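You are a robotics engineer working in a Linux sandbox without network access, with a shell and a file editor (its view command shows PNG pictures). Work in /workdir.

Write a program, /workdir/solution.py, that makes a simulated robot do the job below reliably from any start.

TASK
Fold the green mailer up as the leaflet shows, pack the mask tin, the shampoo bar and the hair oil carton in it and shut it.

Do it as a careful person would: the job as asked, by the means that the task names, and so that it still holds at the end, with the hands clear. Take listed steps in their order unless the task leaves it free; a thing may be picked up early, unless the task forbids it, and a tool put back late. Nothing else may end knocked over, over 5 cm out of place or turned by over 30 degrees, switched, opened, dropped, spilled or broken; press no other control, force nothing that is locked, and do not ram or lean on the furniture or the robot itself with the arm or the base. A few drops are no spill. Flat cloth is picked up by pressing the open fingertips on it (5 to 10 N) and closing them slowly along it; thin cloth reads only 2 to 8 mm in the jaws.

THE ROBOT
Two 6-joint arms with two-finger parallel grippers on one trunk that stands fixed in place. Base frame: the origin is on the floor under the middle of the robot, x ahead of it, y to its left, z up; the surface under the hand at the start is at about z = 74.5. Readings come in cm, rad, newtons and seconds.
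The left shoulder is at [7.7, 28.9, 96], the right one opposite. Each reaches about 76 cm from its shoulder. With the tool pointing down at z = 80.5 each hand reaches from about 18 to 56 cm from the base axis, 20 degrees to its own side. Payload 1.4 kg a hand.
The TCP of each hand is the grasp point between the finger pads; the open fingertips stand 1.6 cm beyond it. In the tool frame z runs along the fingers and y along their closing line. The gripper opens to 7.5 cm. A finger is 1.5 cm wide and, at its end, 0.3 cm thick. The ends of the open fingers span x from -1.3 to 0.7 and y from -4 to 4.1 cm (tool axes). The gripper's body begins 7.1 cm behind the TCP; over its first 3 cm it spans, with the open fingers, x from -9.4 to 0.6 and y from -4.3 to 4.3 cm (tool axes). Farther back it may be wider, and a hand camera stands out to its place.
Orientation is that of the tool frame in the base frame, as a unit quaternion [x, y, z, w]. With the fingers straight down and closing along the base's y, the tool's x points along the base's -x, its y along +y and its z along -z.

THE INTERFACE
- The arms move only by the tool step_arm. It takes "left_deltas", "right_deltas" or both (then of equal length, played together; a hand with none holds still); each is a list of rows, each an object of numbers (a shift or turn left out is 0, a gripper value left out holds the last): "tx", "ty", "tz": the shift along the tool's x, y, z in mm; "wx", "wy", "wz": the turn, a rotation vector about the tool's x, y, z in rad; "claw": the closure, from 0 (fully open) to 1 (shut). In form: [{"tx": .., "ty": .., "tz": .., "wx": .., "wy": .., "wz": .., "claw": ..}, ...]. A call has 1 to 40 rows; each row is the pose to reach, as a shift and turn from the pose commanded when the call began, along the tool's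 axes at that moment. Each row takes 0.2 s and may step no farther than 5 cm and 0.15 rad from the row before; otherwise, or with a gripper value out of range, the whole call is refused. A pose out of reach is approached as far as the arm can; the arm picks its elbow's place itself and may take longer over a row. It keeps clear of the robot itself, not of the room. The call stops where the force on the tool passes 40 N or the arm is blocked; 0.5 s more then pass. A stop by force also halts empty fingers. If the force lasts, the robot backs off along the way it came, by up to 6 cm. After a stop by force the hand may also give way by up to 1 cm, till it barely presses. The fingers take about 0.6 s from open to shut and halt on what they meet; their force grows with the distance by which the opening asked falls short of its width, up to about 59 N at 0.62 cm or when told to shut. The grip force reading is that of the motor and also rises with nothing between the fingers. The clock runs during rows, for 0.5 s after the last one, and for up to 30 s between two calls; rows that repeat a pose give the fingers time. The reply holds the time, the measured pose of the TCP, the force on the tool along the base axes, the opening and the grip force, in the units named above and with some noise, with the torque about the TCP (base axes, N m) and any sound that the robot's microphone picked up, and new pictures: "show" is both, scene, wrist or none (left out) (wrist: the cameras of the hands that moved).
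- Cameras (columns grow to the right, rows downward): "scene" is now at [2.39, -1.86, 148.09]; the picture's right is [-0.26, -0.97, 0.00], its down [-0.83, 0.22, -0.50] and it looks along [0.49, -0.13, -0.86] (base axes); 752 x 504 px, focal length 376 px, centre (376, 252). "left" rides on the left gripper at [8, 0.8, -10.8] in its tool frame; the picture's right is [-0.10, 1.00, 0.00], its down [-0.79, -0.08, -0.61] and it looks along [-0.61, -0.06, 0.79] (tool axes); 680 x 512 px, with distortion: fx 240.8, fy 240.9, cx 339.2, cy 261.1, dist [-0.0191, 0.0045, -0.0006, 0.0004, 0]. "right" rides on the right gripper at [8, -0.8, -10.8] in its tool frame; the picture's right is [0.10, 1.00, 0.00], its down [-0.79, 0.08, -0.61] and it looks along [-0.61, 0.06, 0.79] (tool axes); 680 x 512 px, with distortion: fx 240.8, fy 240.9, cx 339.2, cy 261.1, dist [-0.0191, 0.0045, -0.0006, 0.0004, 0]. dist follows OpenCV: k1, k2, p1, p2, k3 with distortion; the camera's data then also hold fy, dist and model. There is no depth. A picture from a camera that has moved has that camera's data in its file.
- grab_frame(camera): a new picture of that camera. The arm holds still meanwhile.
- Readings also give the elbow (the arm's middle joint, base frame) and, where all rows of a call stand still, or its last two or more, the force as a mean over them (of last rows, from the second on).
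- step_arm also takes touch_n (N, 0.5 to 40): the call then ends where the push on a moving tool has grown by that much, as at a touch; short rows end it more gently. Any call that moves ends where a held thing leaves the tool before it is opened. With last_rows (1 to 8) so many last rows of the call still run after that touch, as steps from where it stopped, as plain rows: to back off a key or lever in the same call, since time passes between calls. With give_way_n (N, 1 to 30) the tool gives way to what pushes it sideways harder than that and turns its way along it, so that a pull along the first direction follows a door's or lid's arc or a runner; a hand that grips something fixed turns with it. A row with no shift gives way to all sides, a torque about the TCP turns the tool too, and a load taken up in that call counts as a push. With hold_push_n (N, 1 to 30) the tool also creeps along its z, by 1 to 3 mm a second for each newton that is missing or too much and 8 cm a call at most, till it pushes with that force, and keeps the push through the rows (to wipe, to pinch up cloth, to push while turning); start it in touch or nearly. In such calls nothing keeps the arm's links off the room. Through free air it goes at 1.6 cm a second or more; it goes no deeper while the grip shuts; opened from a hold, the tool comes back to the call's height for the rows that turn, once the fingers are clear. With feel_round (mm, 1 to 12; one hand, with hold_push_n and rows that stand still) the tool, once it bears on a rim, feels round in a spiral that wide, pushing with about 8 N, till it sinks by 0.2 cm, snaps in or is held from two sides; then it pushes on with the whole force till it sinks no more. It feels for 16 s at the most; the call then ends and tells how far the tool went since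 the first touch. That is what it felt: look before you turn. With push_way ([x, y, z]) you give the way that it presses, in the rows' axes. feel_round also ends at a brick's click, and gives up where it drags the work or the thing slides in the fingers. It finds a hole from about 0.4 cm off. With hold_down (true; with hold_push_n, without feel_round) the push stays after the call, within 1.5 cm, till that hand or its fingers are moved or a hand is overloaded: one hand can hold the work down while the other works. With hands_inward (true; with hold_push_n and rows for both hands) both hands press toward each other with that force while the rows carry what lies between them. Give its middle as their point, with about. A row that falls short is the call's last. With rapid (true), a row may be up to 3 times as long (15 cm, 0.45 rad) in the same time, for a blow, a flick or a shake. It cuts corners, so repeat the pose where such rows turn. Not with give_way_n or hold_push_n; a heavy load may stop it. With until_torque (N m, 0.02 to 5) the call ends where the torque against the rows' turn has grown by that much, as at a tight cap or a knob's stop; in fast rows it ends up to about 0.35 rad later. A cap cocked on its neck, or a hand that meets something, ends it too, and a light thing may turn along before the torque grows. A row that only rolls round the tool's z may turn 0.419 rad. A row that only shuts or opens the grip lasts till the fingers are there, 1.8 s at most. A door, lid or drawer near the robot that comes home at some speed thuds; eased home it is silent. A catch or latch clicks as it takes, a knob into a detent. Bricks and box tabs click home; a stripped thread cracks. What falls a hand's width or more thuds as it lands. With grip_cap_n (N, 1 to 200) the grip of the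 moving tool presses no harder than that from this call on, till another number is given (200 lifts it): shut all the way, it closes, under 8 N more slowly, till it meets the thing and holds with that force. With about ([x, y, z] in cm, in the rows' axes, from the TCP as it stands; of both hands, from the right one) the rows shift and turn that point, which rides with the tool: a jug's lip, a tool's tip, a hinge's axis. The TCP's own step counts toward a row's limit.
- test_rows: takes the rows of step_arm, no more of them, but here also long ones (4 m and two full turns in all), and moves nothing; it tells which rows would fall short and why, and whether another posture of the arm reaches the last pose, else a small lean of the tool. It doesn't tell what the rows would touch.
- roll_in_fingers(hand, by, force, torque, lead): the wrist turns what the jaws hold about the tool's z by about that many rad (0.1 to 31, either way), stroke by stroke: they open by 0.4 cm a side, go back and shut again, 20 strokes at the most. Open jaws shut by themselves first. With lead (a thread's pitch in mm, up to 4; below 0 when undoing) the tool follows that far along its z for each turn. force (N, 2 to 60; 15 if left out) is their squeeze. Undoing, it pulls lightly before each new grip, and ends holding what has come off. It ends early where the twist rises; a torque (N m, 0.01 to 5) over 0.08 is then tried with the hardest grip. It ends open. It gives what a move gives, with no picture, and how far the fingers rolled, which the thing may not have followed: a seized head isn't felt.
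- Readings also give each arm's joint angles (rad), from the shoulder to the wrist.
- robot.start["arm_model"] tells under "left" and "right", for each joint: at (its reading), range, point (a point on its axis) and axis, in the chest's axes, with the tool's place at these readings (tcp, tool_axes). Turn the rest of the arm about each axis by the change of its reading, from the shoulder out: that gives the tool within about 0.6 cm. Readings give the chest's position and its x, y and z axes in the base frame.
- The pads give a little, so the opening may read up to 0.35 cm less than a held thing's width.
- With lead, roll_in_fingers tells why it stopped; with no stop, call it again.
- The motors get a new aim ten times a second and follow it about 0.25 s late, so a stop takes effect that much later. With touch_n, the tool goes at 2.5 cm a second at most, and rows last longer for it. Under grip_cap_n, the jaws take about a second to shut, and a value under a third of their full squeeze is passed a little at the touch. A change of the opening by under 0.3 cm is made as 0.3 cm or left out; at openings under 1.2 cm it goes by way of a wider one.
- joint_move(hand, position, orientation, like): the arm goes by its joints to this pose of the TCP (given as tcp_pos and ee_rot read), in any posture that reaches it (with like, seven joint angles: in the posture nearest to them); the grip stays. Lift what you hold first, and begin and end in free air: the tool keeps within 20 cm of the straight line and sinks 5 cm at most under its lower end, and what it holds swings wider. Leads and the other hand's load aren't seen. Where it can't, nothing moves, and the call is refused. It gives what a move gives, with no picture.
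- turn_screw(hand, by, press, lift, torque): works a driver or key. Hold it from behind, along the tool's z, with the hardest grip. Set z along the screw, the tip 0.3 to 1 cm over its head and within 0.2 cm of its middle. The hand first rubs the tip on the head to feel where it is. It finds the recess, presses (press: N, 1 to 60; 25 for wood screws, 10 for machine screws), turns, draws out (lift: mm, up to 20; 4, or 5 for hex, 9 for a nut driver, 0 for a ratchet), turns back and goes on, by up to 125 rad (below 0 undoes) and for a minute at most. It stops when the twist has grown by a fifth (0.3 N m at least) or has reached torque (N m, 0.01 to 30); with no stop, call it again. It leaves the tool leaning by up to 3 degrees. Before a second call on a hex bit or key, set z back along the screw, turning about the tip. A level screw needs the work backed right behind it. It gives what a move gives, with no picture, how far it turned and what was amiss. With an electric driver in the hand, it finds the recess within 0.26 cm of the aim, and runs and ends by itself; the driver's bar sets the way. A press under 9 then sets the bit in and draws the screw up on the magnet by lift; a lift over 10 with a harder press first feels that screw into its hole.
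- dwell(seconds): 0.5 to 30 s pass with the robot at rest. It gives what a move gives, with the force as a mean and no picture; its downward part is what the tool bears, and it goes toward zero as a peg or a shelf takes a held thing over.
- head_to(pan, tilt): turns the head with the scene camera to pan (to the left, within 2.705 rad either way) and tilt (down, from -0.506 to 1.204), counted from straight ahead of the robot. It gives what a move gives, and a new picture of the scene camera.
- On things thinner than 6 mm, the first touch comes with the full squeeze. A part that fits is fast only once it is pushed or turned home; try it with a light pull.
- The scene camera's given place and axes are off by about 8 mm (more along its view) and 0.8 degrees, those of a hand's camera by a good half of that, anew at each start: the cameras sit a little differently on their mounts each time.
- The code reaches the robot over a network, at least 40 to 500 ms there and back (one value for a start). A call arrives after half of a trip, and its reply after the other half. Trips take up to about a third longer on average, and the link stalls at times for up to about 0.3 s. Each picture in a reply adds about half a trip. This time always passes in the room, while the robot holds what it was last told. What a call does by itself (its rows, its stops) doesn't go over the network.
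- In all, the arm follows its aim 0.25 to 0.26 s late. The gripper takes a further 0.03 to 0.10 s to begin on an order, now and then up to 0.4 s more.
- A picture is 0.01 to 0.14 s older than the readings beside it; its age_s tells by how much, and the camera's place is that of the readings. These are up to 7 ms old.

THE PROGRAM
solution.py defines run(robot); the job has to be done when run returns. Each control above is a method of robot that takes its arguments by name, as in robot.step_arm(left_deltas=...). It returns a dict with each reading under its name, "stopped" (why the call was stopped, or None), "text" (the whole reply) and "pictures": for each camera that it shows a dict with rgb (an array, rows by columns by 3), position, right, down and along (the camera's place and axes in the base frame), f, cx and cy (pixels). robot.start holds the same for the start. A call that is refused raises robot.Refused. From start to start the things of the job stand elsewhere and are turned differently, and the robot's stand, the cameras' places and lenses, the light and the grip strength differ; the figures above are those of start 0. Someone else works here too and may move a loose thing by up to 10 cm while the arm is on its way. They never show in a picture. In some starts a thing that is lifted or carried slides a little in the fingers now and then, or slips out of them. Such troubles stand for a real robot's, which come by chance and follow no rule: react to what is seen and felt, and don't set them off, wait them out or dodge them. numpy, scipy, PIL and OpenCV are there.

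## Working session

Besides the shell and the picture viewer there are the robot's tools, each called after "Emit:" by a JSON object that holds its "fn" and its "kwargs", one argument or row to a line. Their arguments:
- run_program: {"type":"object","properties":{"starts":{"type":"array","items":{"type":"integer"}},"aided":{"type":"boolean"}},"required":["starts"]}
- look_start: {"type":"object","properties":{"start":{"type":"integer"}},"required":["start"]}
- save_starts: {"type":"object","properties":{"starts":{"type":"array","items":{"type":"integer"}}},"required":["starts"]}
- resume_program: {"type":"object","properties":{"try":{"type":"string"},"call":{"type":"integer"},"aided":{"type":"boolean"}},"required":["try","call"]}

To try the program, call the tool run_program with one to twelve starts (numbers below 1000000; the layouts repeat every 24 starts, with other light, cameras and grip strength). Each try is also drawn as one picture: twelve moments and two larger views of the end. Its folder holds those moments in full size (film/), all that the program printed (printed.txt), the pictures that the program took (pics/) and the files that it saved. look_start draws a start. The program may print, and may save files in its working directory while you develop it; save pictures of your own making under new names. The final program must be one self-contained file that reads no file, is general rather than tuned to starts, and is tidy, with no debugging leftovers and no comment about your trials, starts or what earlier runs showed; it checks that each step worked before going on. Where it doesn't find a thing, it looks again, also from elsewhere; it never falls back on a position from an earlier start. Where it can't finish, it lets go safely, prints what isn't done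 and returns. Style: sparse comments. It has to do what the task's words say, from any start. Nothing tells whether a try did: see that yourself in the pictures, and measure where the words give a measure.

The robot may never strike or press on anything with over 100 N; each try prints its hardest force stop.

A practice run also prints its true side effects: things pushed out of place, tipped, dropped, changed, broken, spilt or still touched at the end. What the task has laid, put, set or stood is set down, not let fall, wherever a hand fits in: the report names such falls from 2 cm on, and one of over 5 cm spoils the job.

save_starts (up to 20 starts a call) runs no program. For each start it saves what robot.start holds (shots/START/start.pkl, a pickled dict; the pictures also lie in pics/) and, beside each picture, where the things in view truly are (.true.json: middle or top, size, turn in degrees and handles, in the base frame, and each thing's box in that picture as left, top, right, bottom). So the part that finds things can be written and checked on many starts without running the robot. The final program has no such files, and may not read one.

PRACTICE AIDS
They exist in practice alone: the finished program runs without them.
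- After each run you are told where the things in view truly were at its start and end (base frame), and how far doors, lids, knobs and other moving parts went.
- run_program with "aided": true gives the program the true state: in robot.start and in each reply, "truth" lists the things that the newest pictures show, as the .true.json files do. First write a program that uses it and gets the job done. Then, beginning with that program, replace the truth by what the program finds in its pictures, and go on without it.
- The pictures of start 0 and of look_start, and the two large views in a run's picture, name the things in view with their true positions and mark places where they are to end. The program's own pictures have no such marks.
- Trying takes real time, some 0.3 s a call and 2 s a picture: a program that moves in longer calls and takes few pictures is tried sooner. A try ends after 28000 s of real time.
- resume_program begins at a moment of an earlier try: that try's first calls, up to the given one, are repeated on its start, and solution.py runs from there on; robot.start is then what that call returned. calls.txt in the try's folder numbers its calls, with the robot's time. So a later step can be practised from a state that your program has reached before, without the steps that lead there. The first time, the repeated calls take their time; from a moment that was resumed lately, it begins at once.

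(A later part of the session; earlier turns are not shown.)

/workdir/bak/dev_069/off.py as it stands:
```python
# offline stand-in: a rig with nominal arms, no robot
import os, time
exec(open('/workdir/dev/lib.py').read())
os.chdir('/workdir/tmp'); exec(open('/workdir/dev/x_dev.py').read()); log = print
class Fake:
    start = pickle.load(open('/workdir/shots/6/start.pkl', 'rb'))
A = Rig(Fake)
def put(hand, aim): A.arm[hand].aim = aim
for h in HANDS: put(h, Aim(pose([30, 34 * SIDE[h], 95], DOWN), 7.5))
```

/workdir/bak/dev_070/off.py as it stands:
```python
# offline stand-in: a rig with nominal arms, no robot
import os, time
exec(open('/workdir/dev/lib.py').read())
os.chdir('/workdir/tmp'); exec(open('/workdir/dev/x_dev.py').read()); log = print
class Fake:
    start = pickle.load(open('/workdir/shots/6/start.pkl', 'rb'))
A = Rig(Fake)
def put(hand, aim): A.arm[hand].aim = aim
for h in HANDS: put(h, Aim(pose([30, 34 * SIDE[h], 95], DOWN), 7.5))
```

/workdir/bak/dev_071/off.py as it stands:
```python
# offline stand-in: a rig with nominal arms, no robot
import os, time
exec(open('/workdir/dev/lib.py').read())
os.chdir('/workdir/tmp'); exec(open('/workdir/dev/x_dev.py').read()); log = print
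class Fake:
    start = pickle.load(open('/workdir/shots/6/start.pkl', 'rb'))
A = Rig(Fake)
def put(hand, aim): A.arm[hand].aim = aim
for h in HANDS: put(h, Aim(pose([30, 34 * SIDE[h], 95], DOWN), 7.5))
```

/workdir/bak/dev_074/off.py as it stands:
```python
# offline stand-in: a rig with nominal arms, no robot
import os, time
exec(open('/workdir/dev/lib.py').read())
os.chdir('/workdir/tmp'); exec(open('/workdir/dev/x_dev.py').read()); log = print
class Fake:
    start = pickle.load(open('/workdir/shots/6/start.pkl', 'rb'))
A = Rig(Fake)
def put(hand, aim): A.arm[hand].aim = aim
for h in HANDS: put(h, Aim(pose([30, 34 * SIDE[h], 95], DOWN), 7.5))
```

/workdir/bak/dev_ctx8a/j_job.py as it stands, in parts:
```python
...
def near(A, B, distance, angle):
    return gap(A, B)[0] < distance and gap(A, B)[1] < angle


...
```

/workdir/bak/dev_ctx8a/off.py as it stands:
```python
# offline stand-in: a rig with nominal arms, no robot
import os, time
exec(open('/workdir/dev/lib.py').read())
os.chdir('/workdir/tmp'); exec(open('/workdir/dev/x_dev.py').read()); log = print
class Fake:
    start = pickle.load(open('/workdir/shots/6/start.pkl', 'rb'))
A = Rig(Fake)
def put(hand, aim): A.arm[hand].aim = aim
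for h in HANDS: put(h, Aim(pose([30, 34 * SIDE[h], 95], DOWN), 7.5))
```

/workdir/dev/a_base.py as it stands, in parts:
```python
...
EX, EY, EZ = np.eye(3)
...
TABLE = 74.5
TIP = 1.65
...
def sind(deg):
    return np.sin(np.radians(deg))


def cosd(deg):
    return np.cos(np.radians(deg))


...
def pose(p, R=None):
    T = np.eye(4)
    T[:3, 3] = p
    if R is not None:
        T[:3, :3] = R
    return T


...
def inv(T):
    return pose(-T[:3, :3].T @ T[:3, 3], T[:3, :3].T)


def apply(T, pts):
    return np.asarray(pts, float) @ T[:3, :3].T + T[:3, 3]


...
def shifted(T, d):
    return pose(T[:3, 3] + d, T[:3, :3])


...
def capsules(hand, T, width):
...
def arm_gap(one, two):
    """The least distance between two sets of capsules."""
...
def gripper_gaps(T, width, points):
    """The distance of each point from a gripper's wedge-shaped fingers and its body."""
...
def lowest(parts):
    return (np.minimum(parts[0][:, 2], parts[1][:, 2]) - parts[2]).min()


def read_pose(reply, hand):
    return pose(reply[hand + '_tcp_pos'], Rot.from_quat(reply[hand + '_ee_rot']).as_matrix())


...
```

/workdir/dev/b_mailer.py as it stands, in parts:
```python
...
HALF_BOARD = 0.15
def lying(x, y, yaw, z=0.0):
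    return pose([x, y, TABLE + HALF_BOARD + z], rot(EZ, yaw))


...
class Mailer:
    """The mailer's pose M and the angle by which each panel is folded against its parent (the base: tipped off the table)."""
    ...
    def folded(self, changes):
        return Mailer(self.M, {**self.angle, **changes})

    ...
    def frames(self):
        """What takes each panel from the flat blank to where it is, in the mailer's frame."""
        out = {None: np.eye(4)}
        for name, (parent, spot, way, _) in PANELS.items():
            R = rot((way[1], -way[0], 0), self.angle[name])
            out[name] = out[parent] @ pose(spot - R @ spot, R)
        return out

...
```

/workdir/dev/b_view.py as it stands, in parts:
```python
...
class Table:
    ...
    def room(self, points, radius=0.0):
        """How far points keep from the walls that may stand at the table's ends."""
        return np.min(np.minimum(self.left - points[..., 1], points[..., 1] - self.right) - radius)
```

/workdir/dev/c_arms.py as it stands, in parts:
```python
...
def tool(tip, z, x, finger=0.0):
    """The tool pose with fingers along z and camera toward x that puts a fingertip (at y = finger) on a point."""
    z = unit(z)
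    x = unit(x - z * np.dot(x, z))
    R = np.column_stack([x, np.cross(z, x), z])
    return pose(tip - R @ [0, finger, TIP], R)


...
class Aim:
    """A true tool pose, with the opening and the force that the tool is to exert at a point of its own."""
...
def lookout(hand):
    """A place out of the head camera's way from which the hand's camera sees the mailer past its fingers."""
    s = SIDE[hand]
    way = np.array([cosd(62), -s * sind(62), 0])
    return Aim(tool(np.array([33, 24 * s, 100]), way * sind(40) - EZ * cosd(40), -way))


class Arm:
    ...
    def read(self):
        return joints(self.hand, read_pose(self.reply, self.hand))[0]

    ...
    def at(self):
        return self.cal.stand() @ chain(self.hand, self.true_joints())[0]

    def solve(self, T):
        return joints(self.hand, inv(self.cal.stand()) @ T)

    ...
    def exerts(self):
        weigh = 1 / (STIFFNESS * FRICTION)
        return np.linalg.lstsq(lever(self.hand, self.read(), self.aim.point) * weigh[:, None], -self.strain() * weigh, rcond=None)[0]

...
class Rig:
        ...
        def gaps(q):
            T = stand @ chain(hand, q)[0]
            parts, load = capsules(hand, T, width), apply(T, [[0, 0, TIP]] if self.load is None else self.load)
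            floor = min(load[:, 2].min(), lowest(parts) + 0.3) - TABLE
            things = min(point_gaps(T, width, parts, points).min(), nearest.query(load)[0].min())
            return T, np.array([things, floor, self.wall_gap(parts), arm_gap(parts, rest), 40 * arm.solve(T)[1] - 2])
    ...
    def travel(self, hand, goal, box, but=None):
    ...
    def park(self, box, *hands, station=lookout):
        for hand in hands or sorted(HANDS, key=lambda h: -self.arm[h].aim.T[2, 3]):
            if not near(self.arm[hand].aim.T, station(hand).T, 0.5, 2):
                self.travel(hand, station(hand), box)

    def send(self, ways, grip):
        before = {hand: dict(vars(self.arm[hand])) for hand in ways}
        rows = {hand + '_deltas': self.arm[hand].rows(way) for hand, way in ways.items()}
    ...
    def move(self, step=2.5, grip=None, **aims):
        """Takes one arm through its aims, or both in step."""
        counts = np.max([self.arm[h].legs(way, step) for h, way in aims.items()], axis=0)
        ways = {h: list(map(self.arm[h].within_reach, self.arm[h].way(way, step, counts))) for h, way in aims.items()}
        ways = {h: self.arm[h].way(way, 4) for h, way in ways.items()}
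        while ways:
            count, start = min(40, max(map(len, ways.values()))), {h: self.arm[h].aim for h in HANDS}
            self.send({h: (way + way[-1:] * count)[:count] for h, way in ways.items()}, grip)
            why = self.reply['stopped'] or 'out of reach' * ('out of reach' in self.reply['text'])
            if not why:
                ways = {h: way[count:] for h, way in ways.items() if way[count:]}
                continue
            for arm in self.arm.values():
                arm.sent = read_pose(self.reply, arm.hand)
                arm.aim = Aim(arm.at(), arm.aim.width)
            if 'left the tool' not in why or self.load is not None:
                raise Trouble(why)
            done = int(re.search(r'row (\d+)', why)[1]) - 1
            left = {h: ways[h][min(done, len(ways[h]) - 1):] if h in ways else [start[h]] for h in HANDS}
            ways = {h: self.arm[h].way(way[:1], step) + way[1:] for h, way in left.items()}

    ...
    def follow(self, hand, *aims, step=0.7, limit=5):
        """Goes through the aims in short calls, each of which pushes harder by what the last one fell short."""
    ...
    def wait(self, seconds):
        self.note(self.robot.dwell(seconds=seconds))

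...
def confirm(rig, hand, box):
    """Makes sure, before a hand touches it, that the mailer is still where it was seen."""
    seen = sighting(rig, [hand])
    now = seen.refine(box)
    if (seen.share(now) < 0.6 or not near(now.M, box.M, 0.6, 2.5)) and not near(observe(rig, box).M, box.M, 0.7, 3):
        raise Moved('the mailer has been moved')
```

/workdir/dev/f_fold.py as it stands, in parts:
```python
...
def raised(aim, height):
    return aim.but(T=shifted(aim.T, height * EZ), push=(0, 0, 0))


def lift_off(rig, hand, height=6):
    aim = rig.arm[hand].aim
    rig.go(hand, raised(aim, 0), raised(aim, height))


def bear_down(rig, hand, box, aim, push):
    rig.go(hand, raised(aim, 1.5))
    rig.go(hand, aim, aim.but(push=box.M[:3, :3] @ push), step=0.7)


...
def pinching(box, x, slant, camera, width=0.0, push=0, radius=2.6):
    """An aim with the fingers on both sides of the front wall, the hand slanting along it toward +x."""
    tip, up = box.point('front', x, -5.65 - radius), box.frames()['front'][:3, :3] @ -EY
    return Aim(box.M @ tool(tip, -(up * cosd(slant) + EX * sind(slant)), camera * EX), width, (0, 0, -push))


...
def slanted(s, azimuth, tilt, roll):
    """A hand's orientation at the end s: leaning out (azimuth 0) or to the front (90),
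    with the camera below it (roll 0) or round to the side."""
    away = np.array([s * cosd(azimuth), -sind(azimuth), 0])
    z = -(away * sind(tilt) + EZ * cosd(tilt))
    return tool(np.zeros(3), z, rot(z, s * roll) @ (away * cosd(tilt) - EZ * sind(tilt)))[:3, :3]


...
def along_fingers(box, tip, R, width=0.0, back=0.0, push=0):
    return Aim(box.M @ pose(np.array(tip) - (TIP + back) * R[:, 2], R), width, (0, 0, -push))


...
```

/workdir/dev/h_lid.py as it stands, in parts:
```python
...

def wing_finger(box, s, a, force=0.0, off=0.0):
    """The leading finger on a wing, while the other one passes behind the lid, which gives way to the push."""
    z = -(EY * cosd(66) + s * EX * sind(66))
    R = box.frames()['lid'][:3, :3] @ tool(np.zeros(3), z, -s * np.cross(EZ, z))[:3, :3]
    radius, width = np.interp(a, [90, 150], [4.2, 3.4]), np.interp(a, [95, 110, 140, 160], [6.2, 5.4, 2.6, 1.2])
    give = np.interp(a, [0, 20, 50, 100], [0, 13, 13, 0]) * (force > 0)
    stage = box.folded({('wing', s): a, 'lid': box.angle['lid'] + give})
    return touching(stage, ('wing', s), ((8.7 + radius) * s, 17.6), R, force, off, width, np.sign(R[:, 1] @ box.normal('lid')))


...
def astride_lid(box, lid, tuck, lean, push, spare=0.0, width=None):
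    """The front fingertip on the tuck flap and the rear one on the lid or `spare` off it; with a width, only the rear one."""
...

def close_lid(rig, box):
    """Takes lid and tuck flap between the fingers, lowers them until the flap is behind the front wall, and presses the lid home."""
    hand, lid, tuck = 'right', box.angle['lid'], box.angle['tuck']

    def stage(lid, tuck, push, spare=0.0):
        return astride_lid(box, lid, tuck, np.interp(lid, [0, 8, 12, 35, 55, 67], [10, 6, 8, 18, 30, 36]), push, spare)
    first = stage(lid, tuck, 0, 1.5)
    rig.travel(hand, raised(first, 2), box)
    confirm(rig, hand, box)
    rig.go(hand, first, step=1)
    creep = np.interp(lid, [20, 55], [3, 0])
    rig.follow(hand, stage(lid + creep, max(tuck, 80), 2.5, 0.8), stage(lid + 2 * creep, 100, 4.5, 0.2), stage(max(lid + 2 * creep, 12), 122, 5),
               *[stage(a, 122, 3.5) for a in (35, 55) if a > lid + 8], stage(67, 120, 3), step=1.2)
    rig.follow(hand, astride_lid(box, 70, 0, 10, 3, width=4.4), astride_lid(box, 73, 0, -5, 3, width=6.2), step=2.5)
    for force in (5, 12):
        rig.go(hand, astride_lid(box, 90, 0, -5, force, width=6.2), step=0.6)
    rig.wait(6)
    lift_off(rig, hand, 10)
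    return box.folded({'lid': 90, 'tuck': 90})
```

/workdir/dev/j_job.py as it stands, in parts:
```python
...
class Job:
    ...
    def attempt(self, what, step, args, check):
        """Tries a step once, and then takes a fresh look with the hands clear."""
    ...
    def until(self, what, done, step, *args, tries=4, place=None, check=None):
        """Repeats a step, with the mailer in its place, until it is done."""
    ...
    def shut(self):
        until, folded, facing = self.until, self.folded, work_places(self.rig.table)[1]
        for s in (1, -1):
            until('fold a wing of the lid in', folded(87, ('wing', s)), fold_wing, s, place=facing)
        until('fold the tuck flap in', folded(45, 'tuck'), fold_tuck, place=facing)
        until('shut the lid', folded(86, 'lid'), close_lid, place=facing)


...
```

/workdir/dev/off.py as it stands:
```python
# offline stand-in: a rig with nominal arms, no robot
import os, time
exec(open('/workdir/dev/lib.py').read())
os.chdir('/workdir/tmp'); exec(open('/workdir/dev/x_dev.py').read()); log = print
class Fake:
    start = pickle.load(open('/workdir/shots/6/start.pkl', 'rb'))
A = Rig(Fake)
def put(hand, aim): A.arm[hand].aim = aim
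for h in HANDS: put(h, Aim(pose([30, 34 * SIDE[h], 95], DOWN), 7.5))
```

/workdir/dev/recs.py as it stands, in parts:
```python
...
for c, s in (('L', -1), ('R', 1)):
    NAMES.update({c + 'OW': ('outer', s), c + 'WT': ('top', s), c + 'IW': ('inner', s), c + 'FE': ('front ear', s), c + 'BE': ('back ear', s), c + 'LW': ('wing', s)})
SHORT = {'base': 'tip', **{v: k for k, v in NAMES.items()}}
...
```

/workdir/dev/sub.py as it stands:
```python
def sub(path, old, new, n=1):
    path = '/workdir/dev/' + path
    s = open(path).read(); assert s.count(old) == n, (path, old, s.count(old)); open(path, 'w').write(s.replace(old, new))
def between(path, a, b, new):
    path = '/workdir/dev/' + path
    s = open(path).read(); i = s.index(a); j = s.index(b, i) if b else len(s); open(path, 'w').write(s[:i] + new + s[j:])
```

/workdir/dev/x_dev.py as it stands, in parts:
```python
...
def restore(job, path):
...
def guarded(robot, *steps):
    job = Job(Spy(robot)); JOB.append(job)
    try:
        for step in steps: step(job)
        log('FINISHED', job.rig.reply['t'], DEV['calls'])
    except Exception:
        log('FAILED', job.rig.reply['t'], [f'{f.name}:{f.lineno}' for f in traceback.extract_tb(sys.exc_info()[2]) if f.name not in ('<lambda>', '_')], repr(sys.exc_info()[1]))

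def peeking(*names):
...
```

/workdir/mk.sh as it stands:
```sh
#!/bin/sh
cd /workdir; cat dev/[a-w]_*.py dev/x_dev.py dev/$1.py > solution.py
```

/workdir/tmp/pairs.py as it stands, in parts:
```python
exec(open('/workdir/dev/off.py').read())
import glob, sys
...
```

```bash
cd /workdir && cat > tmp/rl.py <<'E'
exec(open('/workdir/dev/off.py').read())
ang={'front':90,'back':90,'tuck':58}
for s in (1,-1):
    for n in ('outer','top','inner','front ear','back ear','wing'): ang[n,s]=90
def on_tuck2(box, width, back, slant, x, cam):
    z = -(EY * cosd(slant) + EX * sind(slant))
    return Aim(box.M @ box.frames()['tuck'] @ tool(np.array([x, 26.0, 0]) - back * z, z, cam*np.cross(EZ, z)), width)
for X in (41, 44):
  for lid,tuck in ((25,80),(37,78),(54,62),(0,78),(-25,70)):
    box=Mailer(lying(X,0,-90),{**ang,'lid':lid,'tuck':tuck})
    put('right', lookout('right'))
    if lid>0:
        for r,w in ((8.5,2.4),(2.6,2.4)):
            print(X,lid,tuck,'hold',r, gaps(A,'left',pinching(box,-4,-40,-1,w,radius=r),box,skip=['front']))
    put('left', pinching(box,-4,-40,-1,0))
    for slant,x in ((50,3.5),(70,4.5),(90,5)):
        for cam in (1,-1):
            print('    ',slant,cam,' / '.join(gaps(A,'right',on_tuck2(box,3.5,b,slant,x,cam),box,skip=['tuck']).split(' outer')[0][:52] for b in (0,6.5)))
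E
python3 tmp/rl.py | head -64
```

```text
Traceback (most recent call last):
  File "/workdir/tmp/rl.py", line 14, in <module>
    print(X,lid,tuck,'hold',r, gaps(A,'left',pinching(box,-4,-40,-1,w,radius=r),box,skip=['front']))
                               ~~~~^^^^^^^^^^^^^^^^^^^^^^^^^^^^^^^^^^^^^^^^^^^^^^^^^^^^^^^^^^^^^^^^
  File "<string>", line 158, in gaps
  File "/workdir/dev/a_base.py", line 144, in capsules
    up, w, camera = axes[4] * SIDE[hand], width / 2, [8, 0.8 * SIDE[hand], -10.8]
                                          ~~~~~~^~~
TypeError: unsupported operand type(s) for /: 'NoneType' and 'int'
```

```bash
cd /workdir && sed -i "s/put('right', lookout('right'))/put('right', lookout('right').but(width=3))/" tmp/rl.py && python3 tmp/rl.py | head -40
```

```text
41 25 80 hold 8.5 room 0.95 slab 16.3 low 8.3 arm 24.8 | tuck=-1.1 wing-=0.3 lid=2.4
41 25 80 hold 2.6 room 0.89 slab 16.2 low 2.4 arm 26.8 | tuck=-1.5 wing-=-1.3 top-=1.0
     50 1 room -0.80 slab -0.6 low 6.4 arm 4.5 | wing+=1.4 lid / room -1.21 slab -4.0 low 5.3 arm 9.3 | wing+=1.4
     50 -1 room -0.64 slab 5.1 low 8.0 arm 4.8 | wing+=-0.9 lid / room -0.97 slab 1.0 low 6.8 arm 9.4 | wing+=2.0
     70 1 room -0.66 slab 3.2 low 7.9 arm 5.8 | wing+=-0.5 lid / room -0.95 slab 0.9 low 7.0 arm 11.5 | wing+=1.9 lid
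     70 -1 room -0.35 slab 11.0 low 9.6 arm 5.8 | wing+=-0.8 li / room -0.57 slab 9.0 low 8.7 arm 11.5 | wing+=1.9
     90 1 room -0.25 slab 8.7 low 9.0 arm 6.4 | wing+=-0.6 lid / room -0.28 slab 8.9 low 9.0 arm 12.7 | lid=2.8 wing+
     90 -1 room 0.11 slab 14.8 low 10.5 arm 6.4 | wing+=-0.6 li / room -0.03 slab 14.8 low 10.5 arm 12.7 | wing+=2.8 l
41 37 78 hold 8.5 room 0.95 slab 16.3 low 8.3 arm 24.8 | tuck=-1.1 wing-=0.2 lid=0.7
41 37 78 hold 2.6 room 0.89 slab 16.2 low 2.4 arm 26.8 | tuck=-1.9 wing-=-1.1 lid=0.4
     50 1 room -1.04 slab -1.3 low 1.4 arm 4.5 | / room -1.38 slab -4.0 low -0.4 arm 9.4 | wing+=1.5
     50 -1 room -0.91 slab 4.1 low 4.0 arm 4.5 | wing+=-0.8 / room -1.24 slab 0.3 low 2.0 arm 9.4 | wing+=2.2
     70 1 room -0.90 slab 2.1 low 3.9 arm 5.6 | wing+=-0.3 / room -1.20 slab 0.1 low 2.4 arm 11.5 | wing+=2.0
     70 -1 room -0.60 slab 9.6 low 6.0 arm 5.6 | wing+=-0.7 lid / room -0.88 slab 8.0 low 5.0 arm 11.5 | wing+=2.0
     90 1 room -0.39 slab 7.2 low 6.2 arm 6.1 | wing+=-0.5 / room -0.42 slab 7.4 low 6.2 arm 12.5 | lid=2.8 wing+
     90 -1 room 0.02 slab 13.6 low 7.6 arm 6.1 | wing+=-0.6 lid / room -0.03 slab 13.6 low 7.6 arm 12.5 | wing+=2.8 in
41 54 62 hold 8.5 room 0.95 slab 16.3 low 8.3 arm 24.8 | tuck=-1.0 lid=-0.9 wing-=0.5
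41 54 62 hold 2.6 room 0.89 slab 16.2 low 2.4 arm 26.8 | tuck=-1.5 lid=-1.5 wing-=-1.4
     50 1 room -1.15 slab -3.2 low -1.2 arm 4.3 | front=0.9 / room -1.46 slab -4.0 low -3.1 arm 10.1 |
     50 -1 room -1.06 slab 2.0 low 1.5 arm 4.3 | wing+=0.1 / room -1.38 slab -1.9 low -0.6 arm 10.1 |
     70 1 room -1.04 slab 0.0 low 1.4 arm 5.4 | / room -1.34 slab -2.1 low -0.1 arm 11.7 |
     70 -1 room -0.75 slab 7.3 low 3.5 arm 5.4 | wing+=-0.6 / room -1.05 slab 5.8 low 2.5 arm 11.7 |
     90 1 room -0.56 slab 5.0 low 3.7 arm 5.9 | wing+=0.3 / room -0.60 slab 5.1 low 3.7 arm 12.4 |
     90 -1 room -0.13 slab 11.5 low 5.1 arm 5.9 | wing+=-0.6 li / room -0.15 slab 11.5 low 5.1 arm 12.4 |
     50 1 room 0.19 slab 6.5 low 14.5 arm 4.8 | wing+=1.5 lid= / room 0.13 slab 4.9 low 15.3 arm 10.0 | wing+=1.5 lid
     50 -1 room 0.23 slab 10.8 low 13.2 arm 6.9 | wing+=-0.8 li / room 0.17 slab 7.8 low 14.1 arm 10.0 | wing+=2.2 lid
     70 1 room 0.14 slab 9.1 low 14.1 arm 7.8 | wing+=-0.3 lid / room 0.13 slab 7.6 low 14.6 arm 12.5 | wing+=2.0 lid
     70 -1 room 0.29 slab 15.9 low 12.4 arm 7.9 | wing+=-0.7 li / room 0.31 slab 14.0 low 12.9 arm 12.5 | wing+=2.0 li
     90 1 room 0.07 slab 13.8 low 13.6 arm 8.5 | wing+=-0.5 li / room -0.03 slab 13.9 low 13.6 arm 14.0 | wing+=2.8 l
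     90 -1 room 0.12 slab 19.3 low 11.8 arm 8.5 | wing+=-0.6 li / room -0.03 slab 19.3 low 11.8 arm 14.0 | wing+=2.8 l
     50 1 room 0.84 slab 21.4 low 16.8 arm 8.1 | wing+=1.9 lid / room 0.78 slab 22.0 low 19.8 arm 12.9 | wing+=2.0 li
     50 -1 room 0.26 slab 21.7 low 13.9 arm 10.1 | wing+=-0.3 l / room 0.35 slab 21.9 low 16.8 arm 13.0 | wing+=2.7 li
     70 1 room 0.53 slab 20.8 low 14.6 arm 10.7 | wing+=0.3 li / room 0.39 slab 21.5 low 16.2 arm 15.1 | wing+=2.2 li
     70 -1 room 0.24 slab 21.8 low 11.3 arm 10.9 | wing+=-0.7 l / room 0.32 slab 22.5 low 12.9 arm 15.1 | wing+=2.2 li
     90 1 room 0.13 slab 19.8 low 11.3 arm 11.3 | wing+=-0.2 l / room -0.03 slab 19.8 low 11.3 arm 16.4 | lid=2.8 win
     90 -1 room -0.30 slab 20.9 low 9.2 arm 11.3 | wing+=-0.7 l / room -0.30 slab 21.1 low 9.2 arm 16.4 | wing+=2.8 li
44 25 80 hold 8.5 room 0.93 slab 19.3 low 8.3 arm 25.1 | tuck=-1.1 wing-=0.3 lid=2.4
44 25 80 hold 2.6 room 0.93 slab 19.2 low 2.4 arm 27.0 | tuck=-1.5 wing-=-1.3 top-=1.0
     50 1 room -0.69 slab 2.1 low 6.4 arm 4.5 | wing+=1.4 lid= / room -1.05 slab -2.1 low 5.3 arm 9.3 | wing+=1.4
     50 -1 room -0.52 slab 8.1 low 8.0 arm 4.8 | wing+=-0.9 lid / room -0.81 slab 4.0 low 6.7 arm 9.4 | wing+=2.0
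```

```bash
cd /workdir && cat > tmp/rl.py <<'E'
exec(open('/workdir/dev/off.py').read())
ang={'front':90,'back':90,'tuck':58}
for s in (1,-1):
    for n in ('outer','top','inner','front ear','back ear','wing'): ang[n,s]=90
res=[]
for az,tilt,roll in product((-15,-30,-45,-60),(25,35,45,55),(0,45,-45,90,-90,180)):
    R=slanted(-1,az,tilt,roll); m=[]
    for X in (41,45):
        box=Mailer(lying(X,0,-90),{**ang,'lid':30,'tuck':75})
        cloud=box.cloud(); T=pose(np.array([0.5,5.9,-0.15])-R@[0,0,TIP],R)
        while gripper_gaps(box.M@T,0,cloud).min()<0.15: T=shifted(T,0.05*EY)
        aim=Aim(box.M@T,0); parts=capsules('left',aim.T,0)
        g=gripper_gaps(aim.T,0,cloud); c=apply(inv(box.M),cloud[g.argmin()])
        ag=min(arm_gap(parts,capsules('right',a.T,a.width)) for a in [astride_lid(box,l,t,le,0) for l,t,le in ((25,75,14),(37,100,18),(55,122,30),(67,120,36))]+[astride_lid(box,90,0,-5,0,width=6.2)])
        m.append((A.arm['left'].room(aim),ag,lowest(parts)-TABLE,apply(T,[0,0,TIP])[1],*c))
    m=np.array(m); res.append((az,tilt,roll,m[:,0].min(),m[:,1].min(),*m[0,2:]))
for r in sorted(res,key=lambda r:-min(r[3]*20,r[4]))[:24]: print(np.round(r,2))
E
python3 tmp/rl.py
```

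```text
[-15.    55.     0.     0.01   4.29  -1.61   8.4   -6.6    5.65   6.31]
[-15.    45.     0.    -0.02   3.1   -0.38   8.5   -6.23   5.65   6.31]
[-15.    25.   180.    -0.03   2.93  -0.29   8.2   -7.2    5.65   6.31]
[-15.    35.   180.    -0.05   3.72  -0.34   8.5   -6.23   5.65   6.31]
[-15.    35.     0.    -0.05   1.91  -0.33   8.25  -0.89   5.65   6.31]
[-15.    45.   180.    -0.07   4.57  -1.89   8.5   -6.23   5.65   6.31]
[-15.    55.   180.    -0.09   5.54  -3.78   8.15  -7.4    5.65   5.15]
[-15.    35.   -45.    -0.14   4.38  -0.33  12.6   -1.4    4.43   8.42]
[-15.    45.   -45.    -0.16   5.63  -0.38  12.2   -3.8    4.43   8.42]
[-15.    55.    45.    -0.16   7.35  -0.44   6.95  -6.     5.65   6.31]
[-15.    25.     0.    -0.17  -0.84  -0.29   8.6    2.67   5.65   6.31]
[-15.    45.    45.    -0.19   5.8   -0.38   7.05  -2.6    5.65   5.15]
[-15.    55.   -45.    -0.2    6.87  -0.44  12.45  -7.4    5.03   7.38]
[-15.    25.   -45.    -0.26   1.66  -0.29  13.2   -2.6    3.83   9.46]
[-15.    45.    90.    -0.27   7.08  -0.38   6.45   0.6    5.65   0.  ]
[-15.    35.    45.    -0.27   3.38  -0.33   7.4   -2.67   5.65   6.31]
[-15.    55.    90.    -0.27   8.39  -0.44   6.45   0.6    5.65   0.  ]
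[-15.    35.    90.    -0.29   5.72  -0.33   6.45   0.6    5.65   0.  ]
[-30.    25.   180.    -0.33   1.5   -0.29   7.2   -2.6    5.65   5.15]
[-15.    25.    90.    -0.34   3.09  -0.29   6.45   0.6    5.65   0.  ]
[-30.    35.   180.    -0.36   2.05  -0.34   6.6   -6.83   5.65   6.31]
[-30.    35.     0.    -0.37   2.16  -0.33   8.3    0.89   5.65   6.31]
[-15.    25.    45.    -0.37   0.59  -0.29   7.7   -1.4    5.63   6.34]
[-30.    45.     0.    -0.38   3.03  -0.38   7.65  -0.2    5.63   6.34]
```

```bash
cd /workdir && sed -i 's/for az,tilt,roll in product(.*/for az,tilt,roll,tx in product((-8,0,10,20),(35,45,55,62),(0,45,70,90,180),(0.5,6)):/; s/np.array(\[0.5,5.9,-0.15\])/np.array([tx,5.9,-0.15])/; s/res.append((az,tilt,roll,/res.append((az,tilt,roll,/; s/\*m\[0,2:\]))/*m[0,2:],tx))/' tmp/rl.py && python3 tmp/rl.py
```

```text
[ 0.   62.   90.    0.4   8.4  -0.49  6.6  -9.82  5.82  1.43  0.5 ]
[10.   62.   70.    0.62  7.9  -0.49  8.55 -9.2   5.65  6.31  0.5 ]
[20.   62.   70.    0.75  7.36 -0.49 10.15 -8.4   5.65  6.31  0.5 ]
[10.   62.   45.    0.54  7.35 -1.85 10.4  -5.4   5.65  6.31  0.5 ]
[ 0.   62.   70.    0.35  8.27 -0.49  7.45 -6.    5.65  6.31  0.5 ]
[10.   62.   90.    0.61  6.88 -0.49  8.45 -9.82  5.82  0.86  0.5 ]
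[ 0.   55.   90.    0.34  7.44 -0.44  6.6  -9.82  5.82  2.01  0.5 ]
[20.   62.   45.    0.75  6.79 -1.85 11.4  -4.45  5.65  6.31  0.5 ]
[10.   55.   70.    0.57  6.68 -0.44  8.15 -5.4   5.65  6.31  0.5 ]
[20.   55.   70.    0.74  6.36 -0.44  9.7  -8.7   5.65  6.31  0.5 ]
[10.   55.   45.    0.48  6.21 -0.44  9.75 -5.    5.03  7.38  0.5 ]
[10.   55.   90.    0.54  5.92 -0.44  8.45 -9.82  5.82  2.01  0.5 ]
[10.   62.    0.    0.65  5.88 -3.42 11.8  -8.61  5.65  6.31  0.5 ]
[ 0.   55.   70.    0.29  7.33 -0.44  7.3  -4.45  5.65  6.31  0.5 ]
[ 0.   62.    0.    0.48  5.55 -3.42 10.3  -9.82  5.82  4.88  0.5 ]
[10.   45.   70.    0.43  5.48 -0.38  7.8  -2.4   5.65  6.31  0.5 ]
[20.   55.   45.    0.71  5.45 -0.44 10.45 -5.    5.03  7.38  0.5 ]
[ 0.   62.   45.    0.27  8.08 -1.85  9.3  -6.    5.65  6.31  0.5 ]
[ 0.   55.   45.    0.26  6.88 -0.44  8.5  -5.64  5.65  6.31  0.5 ]
[-8.   62.    0.    0.26  5.34 -3.42  9.15 -6.6   5.65  6.31  0.5 ]
[20.   62.    0.    0.79  5.19 -3.42 13.3  -7.42  5.65  6.31  0.5 ]
[20.   62.   90.    0.74  5.12 -0.49 10.4  -9.82  5.82  0.86  0.5 ]
[10.   45.   45.    0.37  5.06 -0.38  8.9  -3.27  5.65  6.31  0.5 ]
[10.   55.    0.    0.55  4.99 -1.61 11.75 -8.4   5.65  6.31  0.5 ]
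```

```bash
cd /workdir && sed -i 's/for az,tilt,roll,tx in product(.*/for az,tilt,roll,tx in product((-5,5),(40,48),(0,30,180),(3,6)):/' tmp/rl.py && sed -i 's/res.append((az,tilt,roll,/res.append((az,tilt,roll,/; s/\*m\[0,2:\],tx))/*m[0,2:],tx,point_gaps(aim.T,0,parts,cloud).min()))/' tmp/rl.py && python3 tmp/rl.py
```

```text
[ 5.   48.   30.    0.2   4.06 -0.4   9.8  -2.6   5.03  7.38  3.   -1.05]
[ 5.   48.    0.    0.29  3.18 -0.4  10.8  -4.8   5.65  6.31  3.    0.15]
[-5.   48.    0.    0.13  3.51 -0.4   9.6  -3.27  5.65  6.31  3.    0.18]
[ -5.    40.   180.     0.12   4.86  -0.94   9.6   -3.     5.65   6.31   3.     0.18]
[ 5.   48.   30.    0.12  2.29 -0.4   9.5   1.    5.03  7.38  6.   -1.41]
[ -5.    48.   180.     0.11   5.    -2.46   9.55  -3.6    5.65   6.31   3.     0.16]
[ 5.   40.   30.    0.1   2.32 -0.36  9.05 -1.4   5.03  7.38  3.   -1.68]
[ 5.   48.    0.    0.18  1.49 -0.4  10.8  -1.8   5.65  6.31  6.    0.15]
[ 5.   40.    0.    0.12  1.46 -0.36 10.65 -3.    5.65  6.31  3.    0.16]
[ -5.    40.   180.     0.05   4.28  -0.94   9.6    0.     5.65   6.31   6.     0.18]
[ -5.    48.   180.     0.04   5.05  -2.46   9.55  -0.6    5.65   6.31   6.     0.16]
[-5.   48.    0.    0.03  1.72 -0.4   9.6  -0.3   5.65  6.31  6.    0.18]
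[-5.   48.   30.    0.03  4.51 -0.4   8.5  -2.6   5.03  7.38  3.   -0.51]
[-5.   40.    0.    0.01  1.64 -0.36  9.6  -3.    5.65  6.31  3.    0.18]
[ 5.   40.   30.    0.    0.09 -0.36  8.85  1.    4.43  8.42  6.   -0.83]
[ 5.   40.    0.    0.   -0.69 -0.36 10.65  0.    5.65  6.31  6.    0.16]
[-5.   40.   30.   -0.05  2.36 -0.36  8.1  -1.48  5.65  6.31  3.   -1.13]
[-5.   48.   30.   -0.09  2.62 -0.4   8.7  -0.2   5.03  7.38  6.   -1.19]
[  5.    40.   180.    -0.09   5.52  -0.94  11.45  -9.82   5.82   0.86   3.     0.19]
[-5.   40.    0.   -0.11 -0.54 -0.36  9.6   0.    5.65  6.31  6.    0.18]
[  5.    48.   180.    -0.12   6.2   -2.46  11.45  -9.82   5.82   0.     3.     0.19]
[  5.    40.   180.    -0.16   3.19  -0.94  11.3   -7.4    5.65   1.55   6.     0.16]
[-5.   40.   30.   -0.18  0.19 -0.36  8.3   1.    5.03  7.38  6.   -1.35]
[  5.    48.   180.    -0.19   4.06  -2.46  11.35  -8.02   5.65   0.     6.     0.16]
```

```bash
cd /workdir && cp dev/h_lid.py bak/h_lid_before_stop.py && python3 - <<'E'
s=open('dev/h_lid.py').read()
i=s.index("def close_lid(rig, box):")
s=s[:i]+'''def lower_lid(rig, box):
    """Takes lid and tuck flap between the fingers and lowers them until the flap is behind the front wall."""
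    lid, tuck = box.angle['lid'], box.angle['tuck']

    def stage(lid, tuck, push, spare=0.0):
        return astride_lid(box, lid, tuck, np.interp(lid, [0, 8, 12, 35, 55, 67], [10, 6, 8, 18, 30, 36]), push, spare)
    first = stage(lid, tuck, 0, 1.5)
    rig.travel('right', raised(first, 2), box)
    confirm(rig, 'right', box)
    if lid > 15:
        back_stop = along_fingers(box, (3, 9.4, -HALF_BOARD), slanted(-1, -5, 48, 0))
        rig.travel('left', raised(back_stop, 5), box)
        bear_down(rig, 'left', box, back_stop, (0, 0, -16))
    rig.go('right', first, step=1)
    creep = np.interp(lid, [20, 55], [3, 0])
    rig.follow('right', stage(lid + creep, max(tuck, 80), 2.5, 0.8), stage(lid + 2 * creep, 100, 4.5, 0.2), stage(max(lid + 2 * creep, 12), 122, 5),
               *[stage(a, 122, 3.5) for a in (35, 55) if a > lid + 8], stage(67, 120, 3), step=1.2)
    rig.follow('right', astride_lid(box, 70, 0, 10, 3, width=4.4), astride_lid(box, 73, 0, -5, 3, width=6.2), step=2.5)
    if lid > 15:
        lift_off(rig, 'left')


def close_lid(rig, box):
    """Gets the tuck flap into the mailer, unless it is in already, and presses the lid home."""
    if box.angle['lid'] < 64:
        lower_lid(rig, box)
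    else:
        rig.travel('right', raised(astride_lid(box, box.angle['lid'], 0, -5, 0, width=6.2), 2), box)
        confirm(rig, 'right', box)
    for force in (5, 12):
        rig.go('right', astride_lid(box, 90, 0, -5, force, width=6.2), step=0.6)
    rig.wait(6)
    lift_off(rig, 'right', 10)
    return box.folded({'lid': 90, 'tuck': 90})
'''
open('dev/h_lid.py','w').write(s)
E
cat > dev/e2.py <<'E'

def run(robot):
    def go(job):
        restore(job, '084_start54/cp_565')
        peeking('lid', 'TF')
        job.attempt('shut', close_lid, (), None)
    guarded(robot, go)
E
./mk.sh e2
```

```text
(no output)
```

Emit:
{"fn": "resume_program", "kwargs": {
  "try": "084_start54",
  "call": 565,
  "aided": true
}}

```text
start 54: the program ran to its end; ended at 1480 s after 72 calls; force stops 0; side effects: none; picture: runs/085_start54/film.png
truly, at the start (base frame, cm): green mailer middle [44.0, -8.5, 74.6], turned -1.0 degrees; mask tin middle [52.8, -29.9, 75.7], turned -41.0 degrees; green mailer inside top [44.0, -8.1, 74.8], turned -1.0 degrees; shampoo bar middle [34.7, 27.6, 75.5], turned -108.0 degrees; hair oil carton middle [59.1, 24.8, 75.6], turned -105.0 degrees; green mailer left outer wall middle [31.0, -8.4, 74.6], turned to -0.0 degrees (shut 90.0, open 0.0); green mailer left wall top middle [27.5, -8.3, 74.6], turned to 0.0 degrees (shut 90.0, open 0.0); green mailer left front ear middle [31.9, -17.0, 74.6], turned to -0.0 degrees (shut 90.0, open 0.0); green mailer left inner wall middle [24.0, -8.3, 74.6], turned to 0.0 degrees (shut 90.0, open 0.0); green mailer left back ear middle [32.0, 0.3, 74.6], turned to 0.0 degrees (shut 90.0, open 0.0); green mailer front wall middle [43.9, -17.3, 74.6], turned to 0.0 degrees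 (shut 90.0, open 0.0); green mailer left lid wing middle [33.1, 9.1, 74.6], turned to 0.0 degrees (shut 90.0, open 0.0); green mailer back wall middle [44.0, 0.3, 74.6], turned to -0.0 degrees (shut 90.0, open 0.0); green mailer lid middle [44.1, 9.0, 74.6], turned to -0.0 degrees (shut 90.0, open 0.0); green mailer tuck flap middle [44.2, 17.2, 74.6], turned to -0.0 degrees (shut 90.0, open 0.0); green mailer right front ear middle [55.9, -17.3, 74.6], turned to -0.0 degrees (shut 90.0, open 0.0)
truly, at the end (base frame, cm): green mailer right wall top middle [39.4, -11.8, 81.0], turned to 89.9 degrees (shut 90.0, open 0.0); green mailer left wall top middle [38.7, 7.2, 81.0], turned to 90.2 degrees (shut 90.0, open 0.0); green mailer right outer wall middle [39.4, -12.1, 77.8], turned to 89.6 degrees (shut 90.0, open 0.0); green mailer right lid wing middle [39.5, -10.9, 78.4], turned to 91.9 degrees (shut 90.0, open 0.0); green mailer right inner wall middle [39.4, -11.4, 77.9], turned to 89.4 degrees (shut 90.0, open 0.0); green mailer left outer wall middle [38.6, 7.6, 77.8], turned to 89.6 degrees (shut 90.0, open 0.0); green mailer left lid wing middle [38.8, 6.2, 78.4], turned to 95.1 degrees (shut 90.0, open 0.0); green mailer left inner wall middle [38.7, 6.8, 77.9], turned to 89.2 degrees (shut 90.0, open 0.0); green mailer lid middle [39.1, -2.3, 80.7], turned to 91.3 degrees (shut 90.0, open 0.0); green mailer front wall middle [33.4, -2.5, 77.8], turned to 89.4 degrees (shut 90.0, open 0.0); green mailer back wall middle [44.6, -2.1, 77.8], turned to 91.0 degrees (shut 90.0, open 0.0)
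truly, parts that move: green mailer left outer wall turns from 90 (shut) to 0 (open) degrees: -0 at the start, -0 to 89.6 on the way, 89.6 at the end; green mailer left wall top turns from 90 (shut) to 0 (open) degrees: 0 at the start, 0 to 90.3 on the way, 90.2 at the end; green mailer left front ear turns from 90 (shut) to 0 (open) degrees: -0 at the start, -0 to -0 on the way, -0 at the end; green mailer left inner wall turns from 90 (shut) to 0 (open) degrees: 0 at the start, 0 to 89.2 on the way, 89.2 at the end; green mailer left back ear turns from 90 (shut) to 0 (open) degrees: 0 at the start, 0 to 0 on the way, 0 at the end; green mailer front wall turns from 90 (shut) to 0 (open) degrees: 0 at the start, 0 to 89.5 on the way, 89.4 at the end; green mailer left lid wing turns from 90 (shut) to 0 (open) degrees: 0 at the start, 0 to 95.3 on the way, 95.1 at the end; green mailer back wall turns from 90 (shut) to 0 (open) degrees: -0 at the start, -0 to 91.2 on the way, 91 at the end
Trying to shut: out of reach.
```

```bash
cd /workdir; d=$(ls -d runs/085*); cut -c1-170 $d/moves.txt | sed 's/^ *[0-9]* [0-9.]* [a-z_:0-9>]* //; s/read.* w/w/' | paste -sd' ' | sed 's/      peek/ peek/g; s/} /}\n/g' | cut -c1-230
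```

```text
== shut 1389.6 cp 565 r 11 [39.  -0.5 90.8] err [-0.2  0.  -0.5] F [-0.  0.  1.] w 5.87 l 1 [ 33.  24. 100.] err [-0.1 -0.3  0.2] F [ 0.  0. -0.] w 0.0 l 16 [50.6 -2.6 79.5] err [-0.6 -0.3 -0. ] F [0. 1. 1.] w 0.0 l 2 [50.6 -2.6 7
l 20 [50.6 -2.6 74.5] err [-0.9 -0.6  0.5] F [  2.  -0. -17.] w 0.0 {'TF': 76.4, 'lid': 37.3}
r 3 [39.  -0.5 88.8] err [-0.1 -0.1 -0.3] F [-0.  0.  1.] w 5.87 {'TF': 79.7, 'lid': 38.3}
r 1 [38.8 -0.5 88.6] err [-0.4 -0.3 -0.7] F [-0.  0. -0.] w 5.48 {'TF': 81.1, 'lid': 40.6}
r 1 [38.6 -0.5 88.4] err [-0.7 -0.5 -1. ] F [-0. -0.  0.] w 5.08 {'TF': 81.6, 'lid': 41.9}
r 1 [38.7 -0.5 87.9] err [-0.8 -0.5 -0.9] F [ 0.  0. -0.] w 5.08 {'TF': 84.8, 'lid': 42.9}
r 1 [38.9 -0.5 87.5] err [-0.7 -0.6 -0.9] F [0. 0. 1.] w 4.79 {'TF': 88.5, 'lid': 45.0}
r 1 [39.  -0.5 87. ] err [-0.6 -0.6 -0.7] F [ 1.  1. -1.] w 4.49 {'TF': 93.3, 'lid': 46.5}
r 1 [39.5 -0.5 86.5] err [-0.8 -0.4 -0.6] F [ 1.  1. -1.] w 4.19 {'TF': 102.0, 'lid': 47.4}
r 1 [40.  -0.5 86.1] err [-0.9 -0.4 -0.6] F [ 2.  1. -1.] w 3.8 {'TF': 112.6, 'lid': 49.3}
r 1 [39.7 -0.5 85.4] err [-0.5 -0.2 -0.3] F [ 3.  1. -2.] w 3.8 {'TF': 117.8, 'lid': 50.8}
r 1 [39.4 -0.5 84.8] err [-0.2  0.   0.1] F [ 3.  2. -3.] w 3.83 {'TF': 122.2, 'lid': 50.3}
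r 1 [39.1 -0.5 84.2] err [0.4 0.  0.4] F [ 3.  2. -2.] w 4.12 {'TF': 124.1, 'lid': 50.1}
r 1 [38.9 -0.5 83.3] err [0.5 0.2 0.7] F [ 3.  2. -2.] w 4.12 {'TF': 126.8, 'lid': 52.9}
r 1 [38.7 -0.5 82.4] err [0.8 0.3 0.9] F [ 3.  2. -3.] w 4.19 {'TF': 129.9, 'lid': 56.8}
r 1 [38.5 -0.5 82.5] err [1.1 0.3 0.8] F [-1.  0. -1.] w 4.22 {'TF': 128.4, 'lid': 56.4}
r 2 [38.3 -0.5 82.7] err [0.8 0.5 0.7] F [-1.  0. -2.] w 4.22 {'TF': 124.7, 'lid': 58.6}
r 2 [38.1 -0.6 82.8] err [0.4 0.3 0.2] F [-2. -0. -1.] w 4.22 {'TF': 119.1, 'lid': 64.7}
r 2 [37.9 -0.6 83. ] err [-0.4  0.  -0.3] F [-2. -1. -1.] w 4.19 {'TF': 102.9, 'lid': 71.5}
r 1 [37.7 -0.6 83.2] err [-0.9 -0.3 -0.7] F [-2. -1. -1.] w 4.49 {'TF': 101.0, 'lid': 75.4}
r 1 [37.3 -0.6 83.2] err [-0.9 -0.5 -0.7] F [-2. -1.  2.] w 5.02 {'TF': 100.8, 'lid': 75.8}
r 1 [37.  -0.6 83.3] err [-0.8 -0.7 -0.5] F [-1. -0.  1.] w 5.61 {'TF': 100.9, 'lid': 75.7}
r 1 [36.6 -0.6 83.5] err [-0.9 -0.8 -0.3] F [-1.  0.  1.] w 6.2 {'TF': 100.9, 'lid': 75.6}
l 8 [50.6 -2.6 80.5] err [-0.4 -0.6  0.1] F [ 1.  0. -1.] w 0.0 {'TF': 100.9, 'lid': 75.6}
r 6 [36.3 -0.6 81.3] err [-0.7 -0.7 -0.1] F [ 1.  2. -6.] w 6.17 {'lid': 91.3, 'TF': 88.2}
EXTRA 1450.7 right hand out of reach, approached as far as the arm can row 4 (row 4: the arm would meet the other arm; short by 0.8 cm and 0.035 rad) r 5 [36.3 -0.6 81.3] err [-0.8 -0.6 -0.2] F [  0.   1. -12.] w 6.17 STOP 1450.7 
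TROUBLE out of reach ['close_lid:1913', 'go:965', 'move:959'] EXTRA 1452.6 left hand out of reach, approached as far as the arm can row 1 (row 1: the arm would meet the other arm; short by 0.5 cm and 0.0 rad) l 1 [50.3 -3.  80.5] 
EXTRA 1454.5 right hand out of reach, approached as far as the arm can row 1 (row 1: the arm would meet the other arm; short by 0.4 cm and 0.0 rad) r 1 [35.5 -1.  81.2] err [-0.4 -0.1  0.2] F [ 1.  1. -3.] w 7.42 STOP 1454.5 call 
EXTRA 1456.0 left hand out of reach, approached as far as the arm can row 1 (row 1: the arm would meet the other arm; short by 1.4 cm and 0.0 rad) l 7 [50.8  3.  85.8] err [-0.2 -6.1 -5.5] F [-6. 25. 23.] w 1.49 STOP 1456.0 call 6
r 7 [36.1 -4.9 88.3] err [-0.8 -0.7 -2.9] F [ 1. -2. 13.] w 7.49 {'lid': 91.3, 'TF': 88.2}
q0.89 [40.2 -1.3] -88 FW=90 BW=92 lid=93 TF=77/88 RFE=90 RBE=90 ROW=90 RWT=90 RIW=90 RLW=89/92 LFE=90 LBE=90 LOW=89 LWT=90 LIW=90 LLW=94 r 12 [ 33. -24. 100.] err [-0.4 -0.1 -1.6] F [-4. -4. 17.] w 7.49 l 15 [ 33.  24. 100.] err [
```

```bash
cd /workdir && grep -h "park:.*travel" runs/074_start*/moves.txt | python3 -c "
import sys,re,numpy as np
F=[np.linalg.norm([float(x) for x in re.search(r'F \[(.*?)\]',l)[1].split()]) for l in sys.stdin if re.search(r'\[ ?3\d\.\d* +-?2\d\.\d* +(99|100)',l)]
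print(len(F),np.percentile(F,[50,90,99,100]))"
python3 - <<'E'
exec(open('dev/sub.py').read())
sub('h_lid.py', """        back_stop = along_fingers(box, (3, 9.4, -HALF_BOARD), slanted(-1, -5, 48, 0))
        rig.travel('left', raised(back_stop, 5), box)
        bear_down(rig, 'left', box, back_stop, (0, 0, -16))
""", """        rig.travel('left', raised(back_stop(), 5), box)
        bear_down(rig, 'left', box, back_stop(), (0, 0, -16))
""")
sub('h_lid.py', """    first = stage(lid, tuck, 0, 1.5)
""", """
    def back_stop(back=0):
        return along_fingers(box, (3, 9.4, -HALF_BOARD), slanted(-1, -5, 48, 0), back=back)
    first = stage(lid, tuck, 0, 1.5)
""")
sub('h_lid.py', """        lift_off(rig, 'left')
""", """        rig.go('left', back_stop(), back_stop(16))
""")
sub('h_lid.py', '''    """Takes lid and tuck flap between the fingers and lowers them until the flap is behind the front wall."""
''', '''    """Takes lid and tuck flap between the fingers and lowers them until the flap is behind the front wall.
    A lid that already hangs forward makes the mailer slide back, so the other hand then stands behind it."""
''')
sub('c_arms.py', """            for arm in self.arm.values():
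                arm.sent = read_pose(self.reply, arm.hand)
                arm.aim = Aim(arm.at(), arm.aim.width)
""", """            for arm in self.arm.values():
                arm.start_afresh()
""")
sub('c_arms.py', """    def solve(self, T):
""", """    def start_afresh(self):
        \"\"\"Takes the pose that is read for the one that is commanded, as it is after a stop.\"\"\"
        self.sent = read_pose(self.reply, self.hand)
        self.aim = Aim(self.at(), self.aim.width)

    def solve(self, T):
""")
sub('c_arms.py', """                self.travel(hand, station(hand), box)
""", """                self.travel(hand, station(hand), box)
            if np.linalg.norm(self.arm[hand].exerts()) > 8:
                self.arm[hand].start_afresh()
""")
sub('j_job.py', """        until('shut the lid', folded(86, 'lid'), close_lid, place=facing)
""", """        until('shut the lid', folded(86, 'lid'), close_lid, place=facing)
""")
E
grep -n "def until" -A12 dev/j_job.py
```

```text
350 [1.         2.44948974 3.74165739 4.89897949]
88:    def until(self, what, done, step, *args, tries=4, place=None, check=None):
89-        """Repeats a step, with the mailer in its place, until it is done."""
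90-        for _ in range(tries):
91-            if done():
92-                return
93-            if place is not None and not near(self.box.M, place, 2.2, 5):
94-                self.bring(place)
95-            self.attempt(what, step, args, check)
96-        if not done():
97-            raise Trouble(f'it was not possible to {what}')
98-
99-    def bring(self, place):
100-        self.until('bring the mailer to its place', lambda: near(self.box.M, place, 1.6, 3.5), move_mailer, place, tries=9)
```

```bash
cd /workdir && python3 - <<'E'
exec(open('dev/sub.py').read())
sub('j_job.py', """            if place is not None and not near(self.box.M, place, 2.2, 5):
""", """            if place is not None and self.box.angle['lid'] < LID_UP and not near(self.box.M, place, 2.2, 5):
""")
s=open('dev/h_lid.py').read().replace('lid > 15','lid > LID_UP').replace("the lid\n\ndef wing_finger","the lid\n\nLID_UP = 15\n\n\ndef wing_finger")
open('dev/h_lid.py','w').write(s)
E
head -8 dev/h_lid.py; grep -ho " lid=[-0-9/]*" runs/074_start*/log.txt | sort | uniq -c | tr '\n' ' '
cat > dev/e2.py <<'E'

def run(robot):
    def go(job):
        restore(job, '084_start54/cp_596')
        job.shut()
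    guarded(robot, go)
E
./mk.sh e2
```

```text
# ---------------------------------------------------------------- the lid

LID_UP = 15


def wing_finger(box, s, a, force=0.0, off=0.0):
      1  lid=3       3  lid=93       1  lid=94       6  lid=94/91 
```

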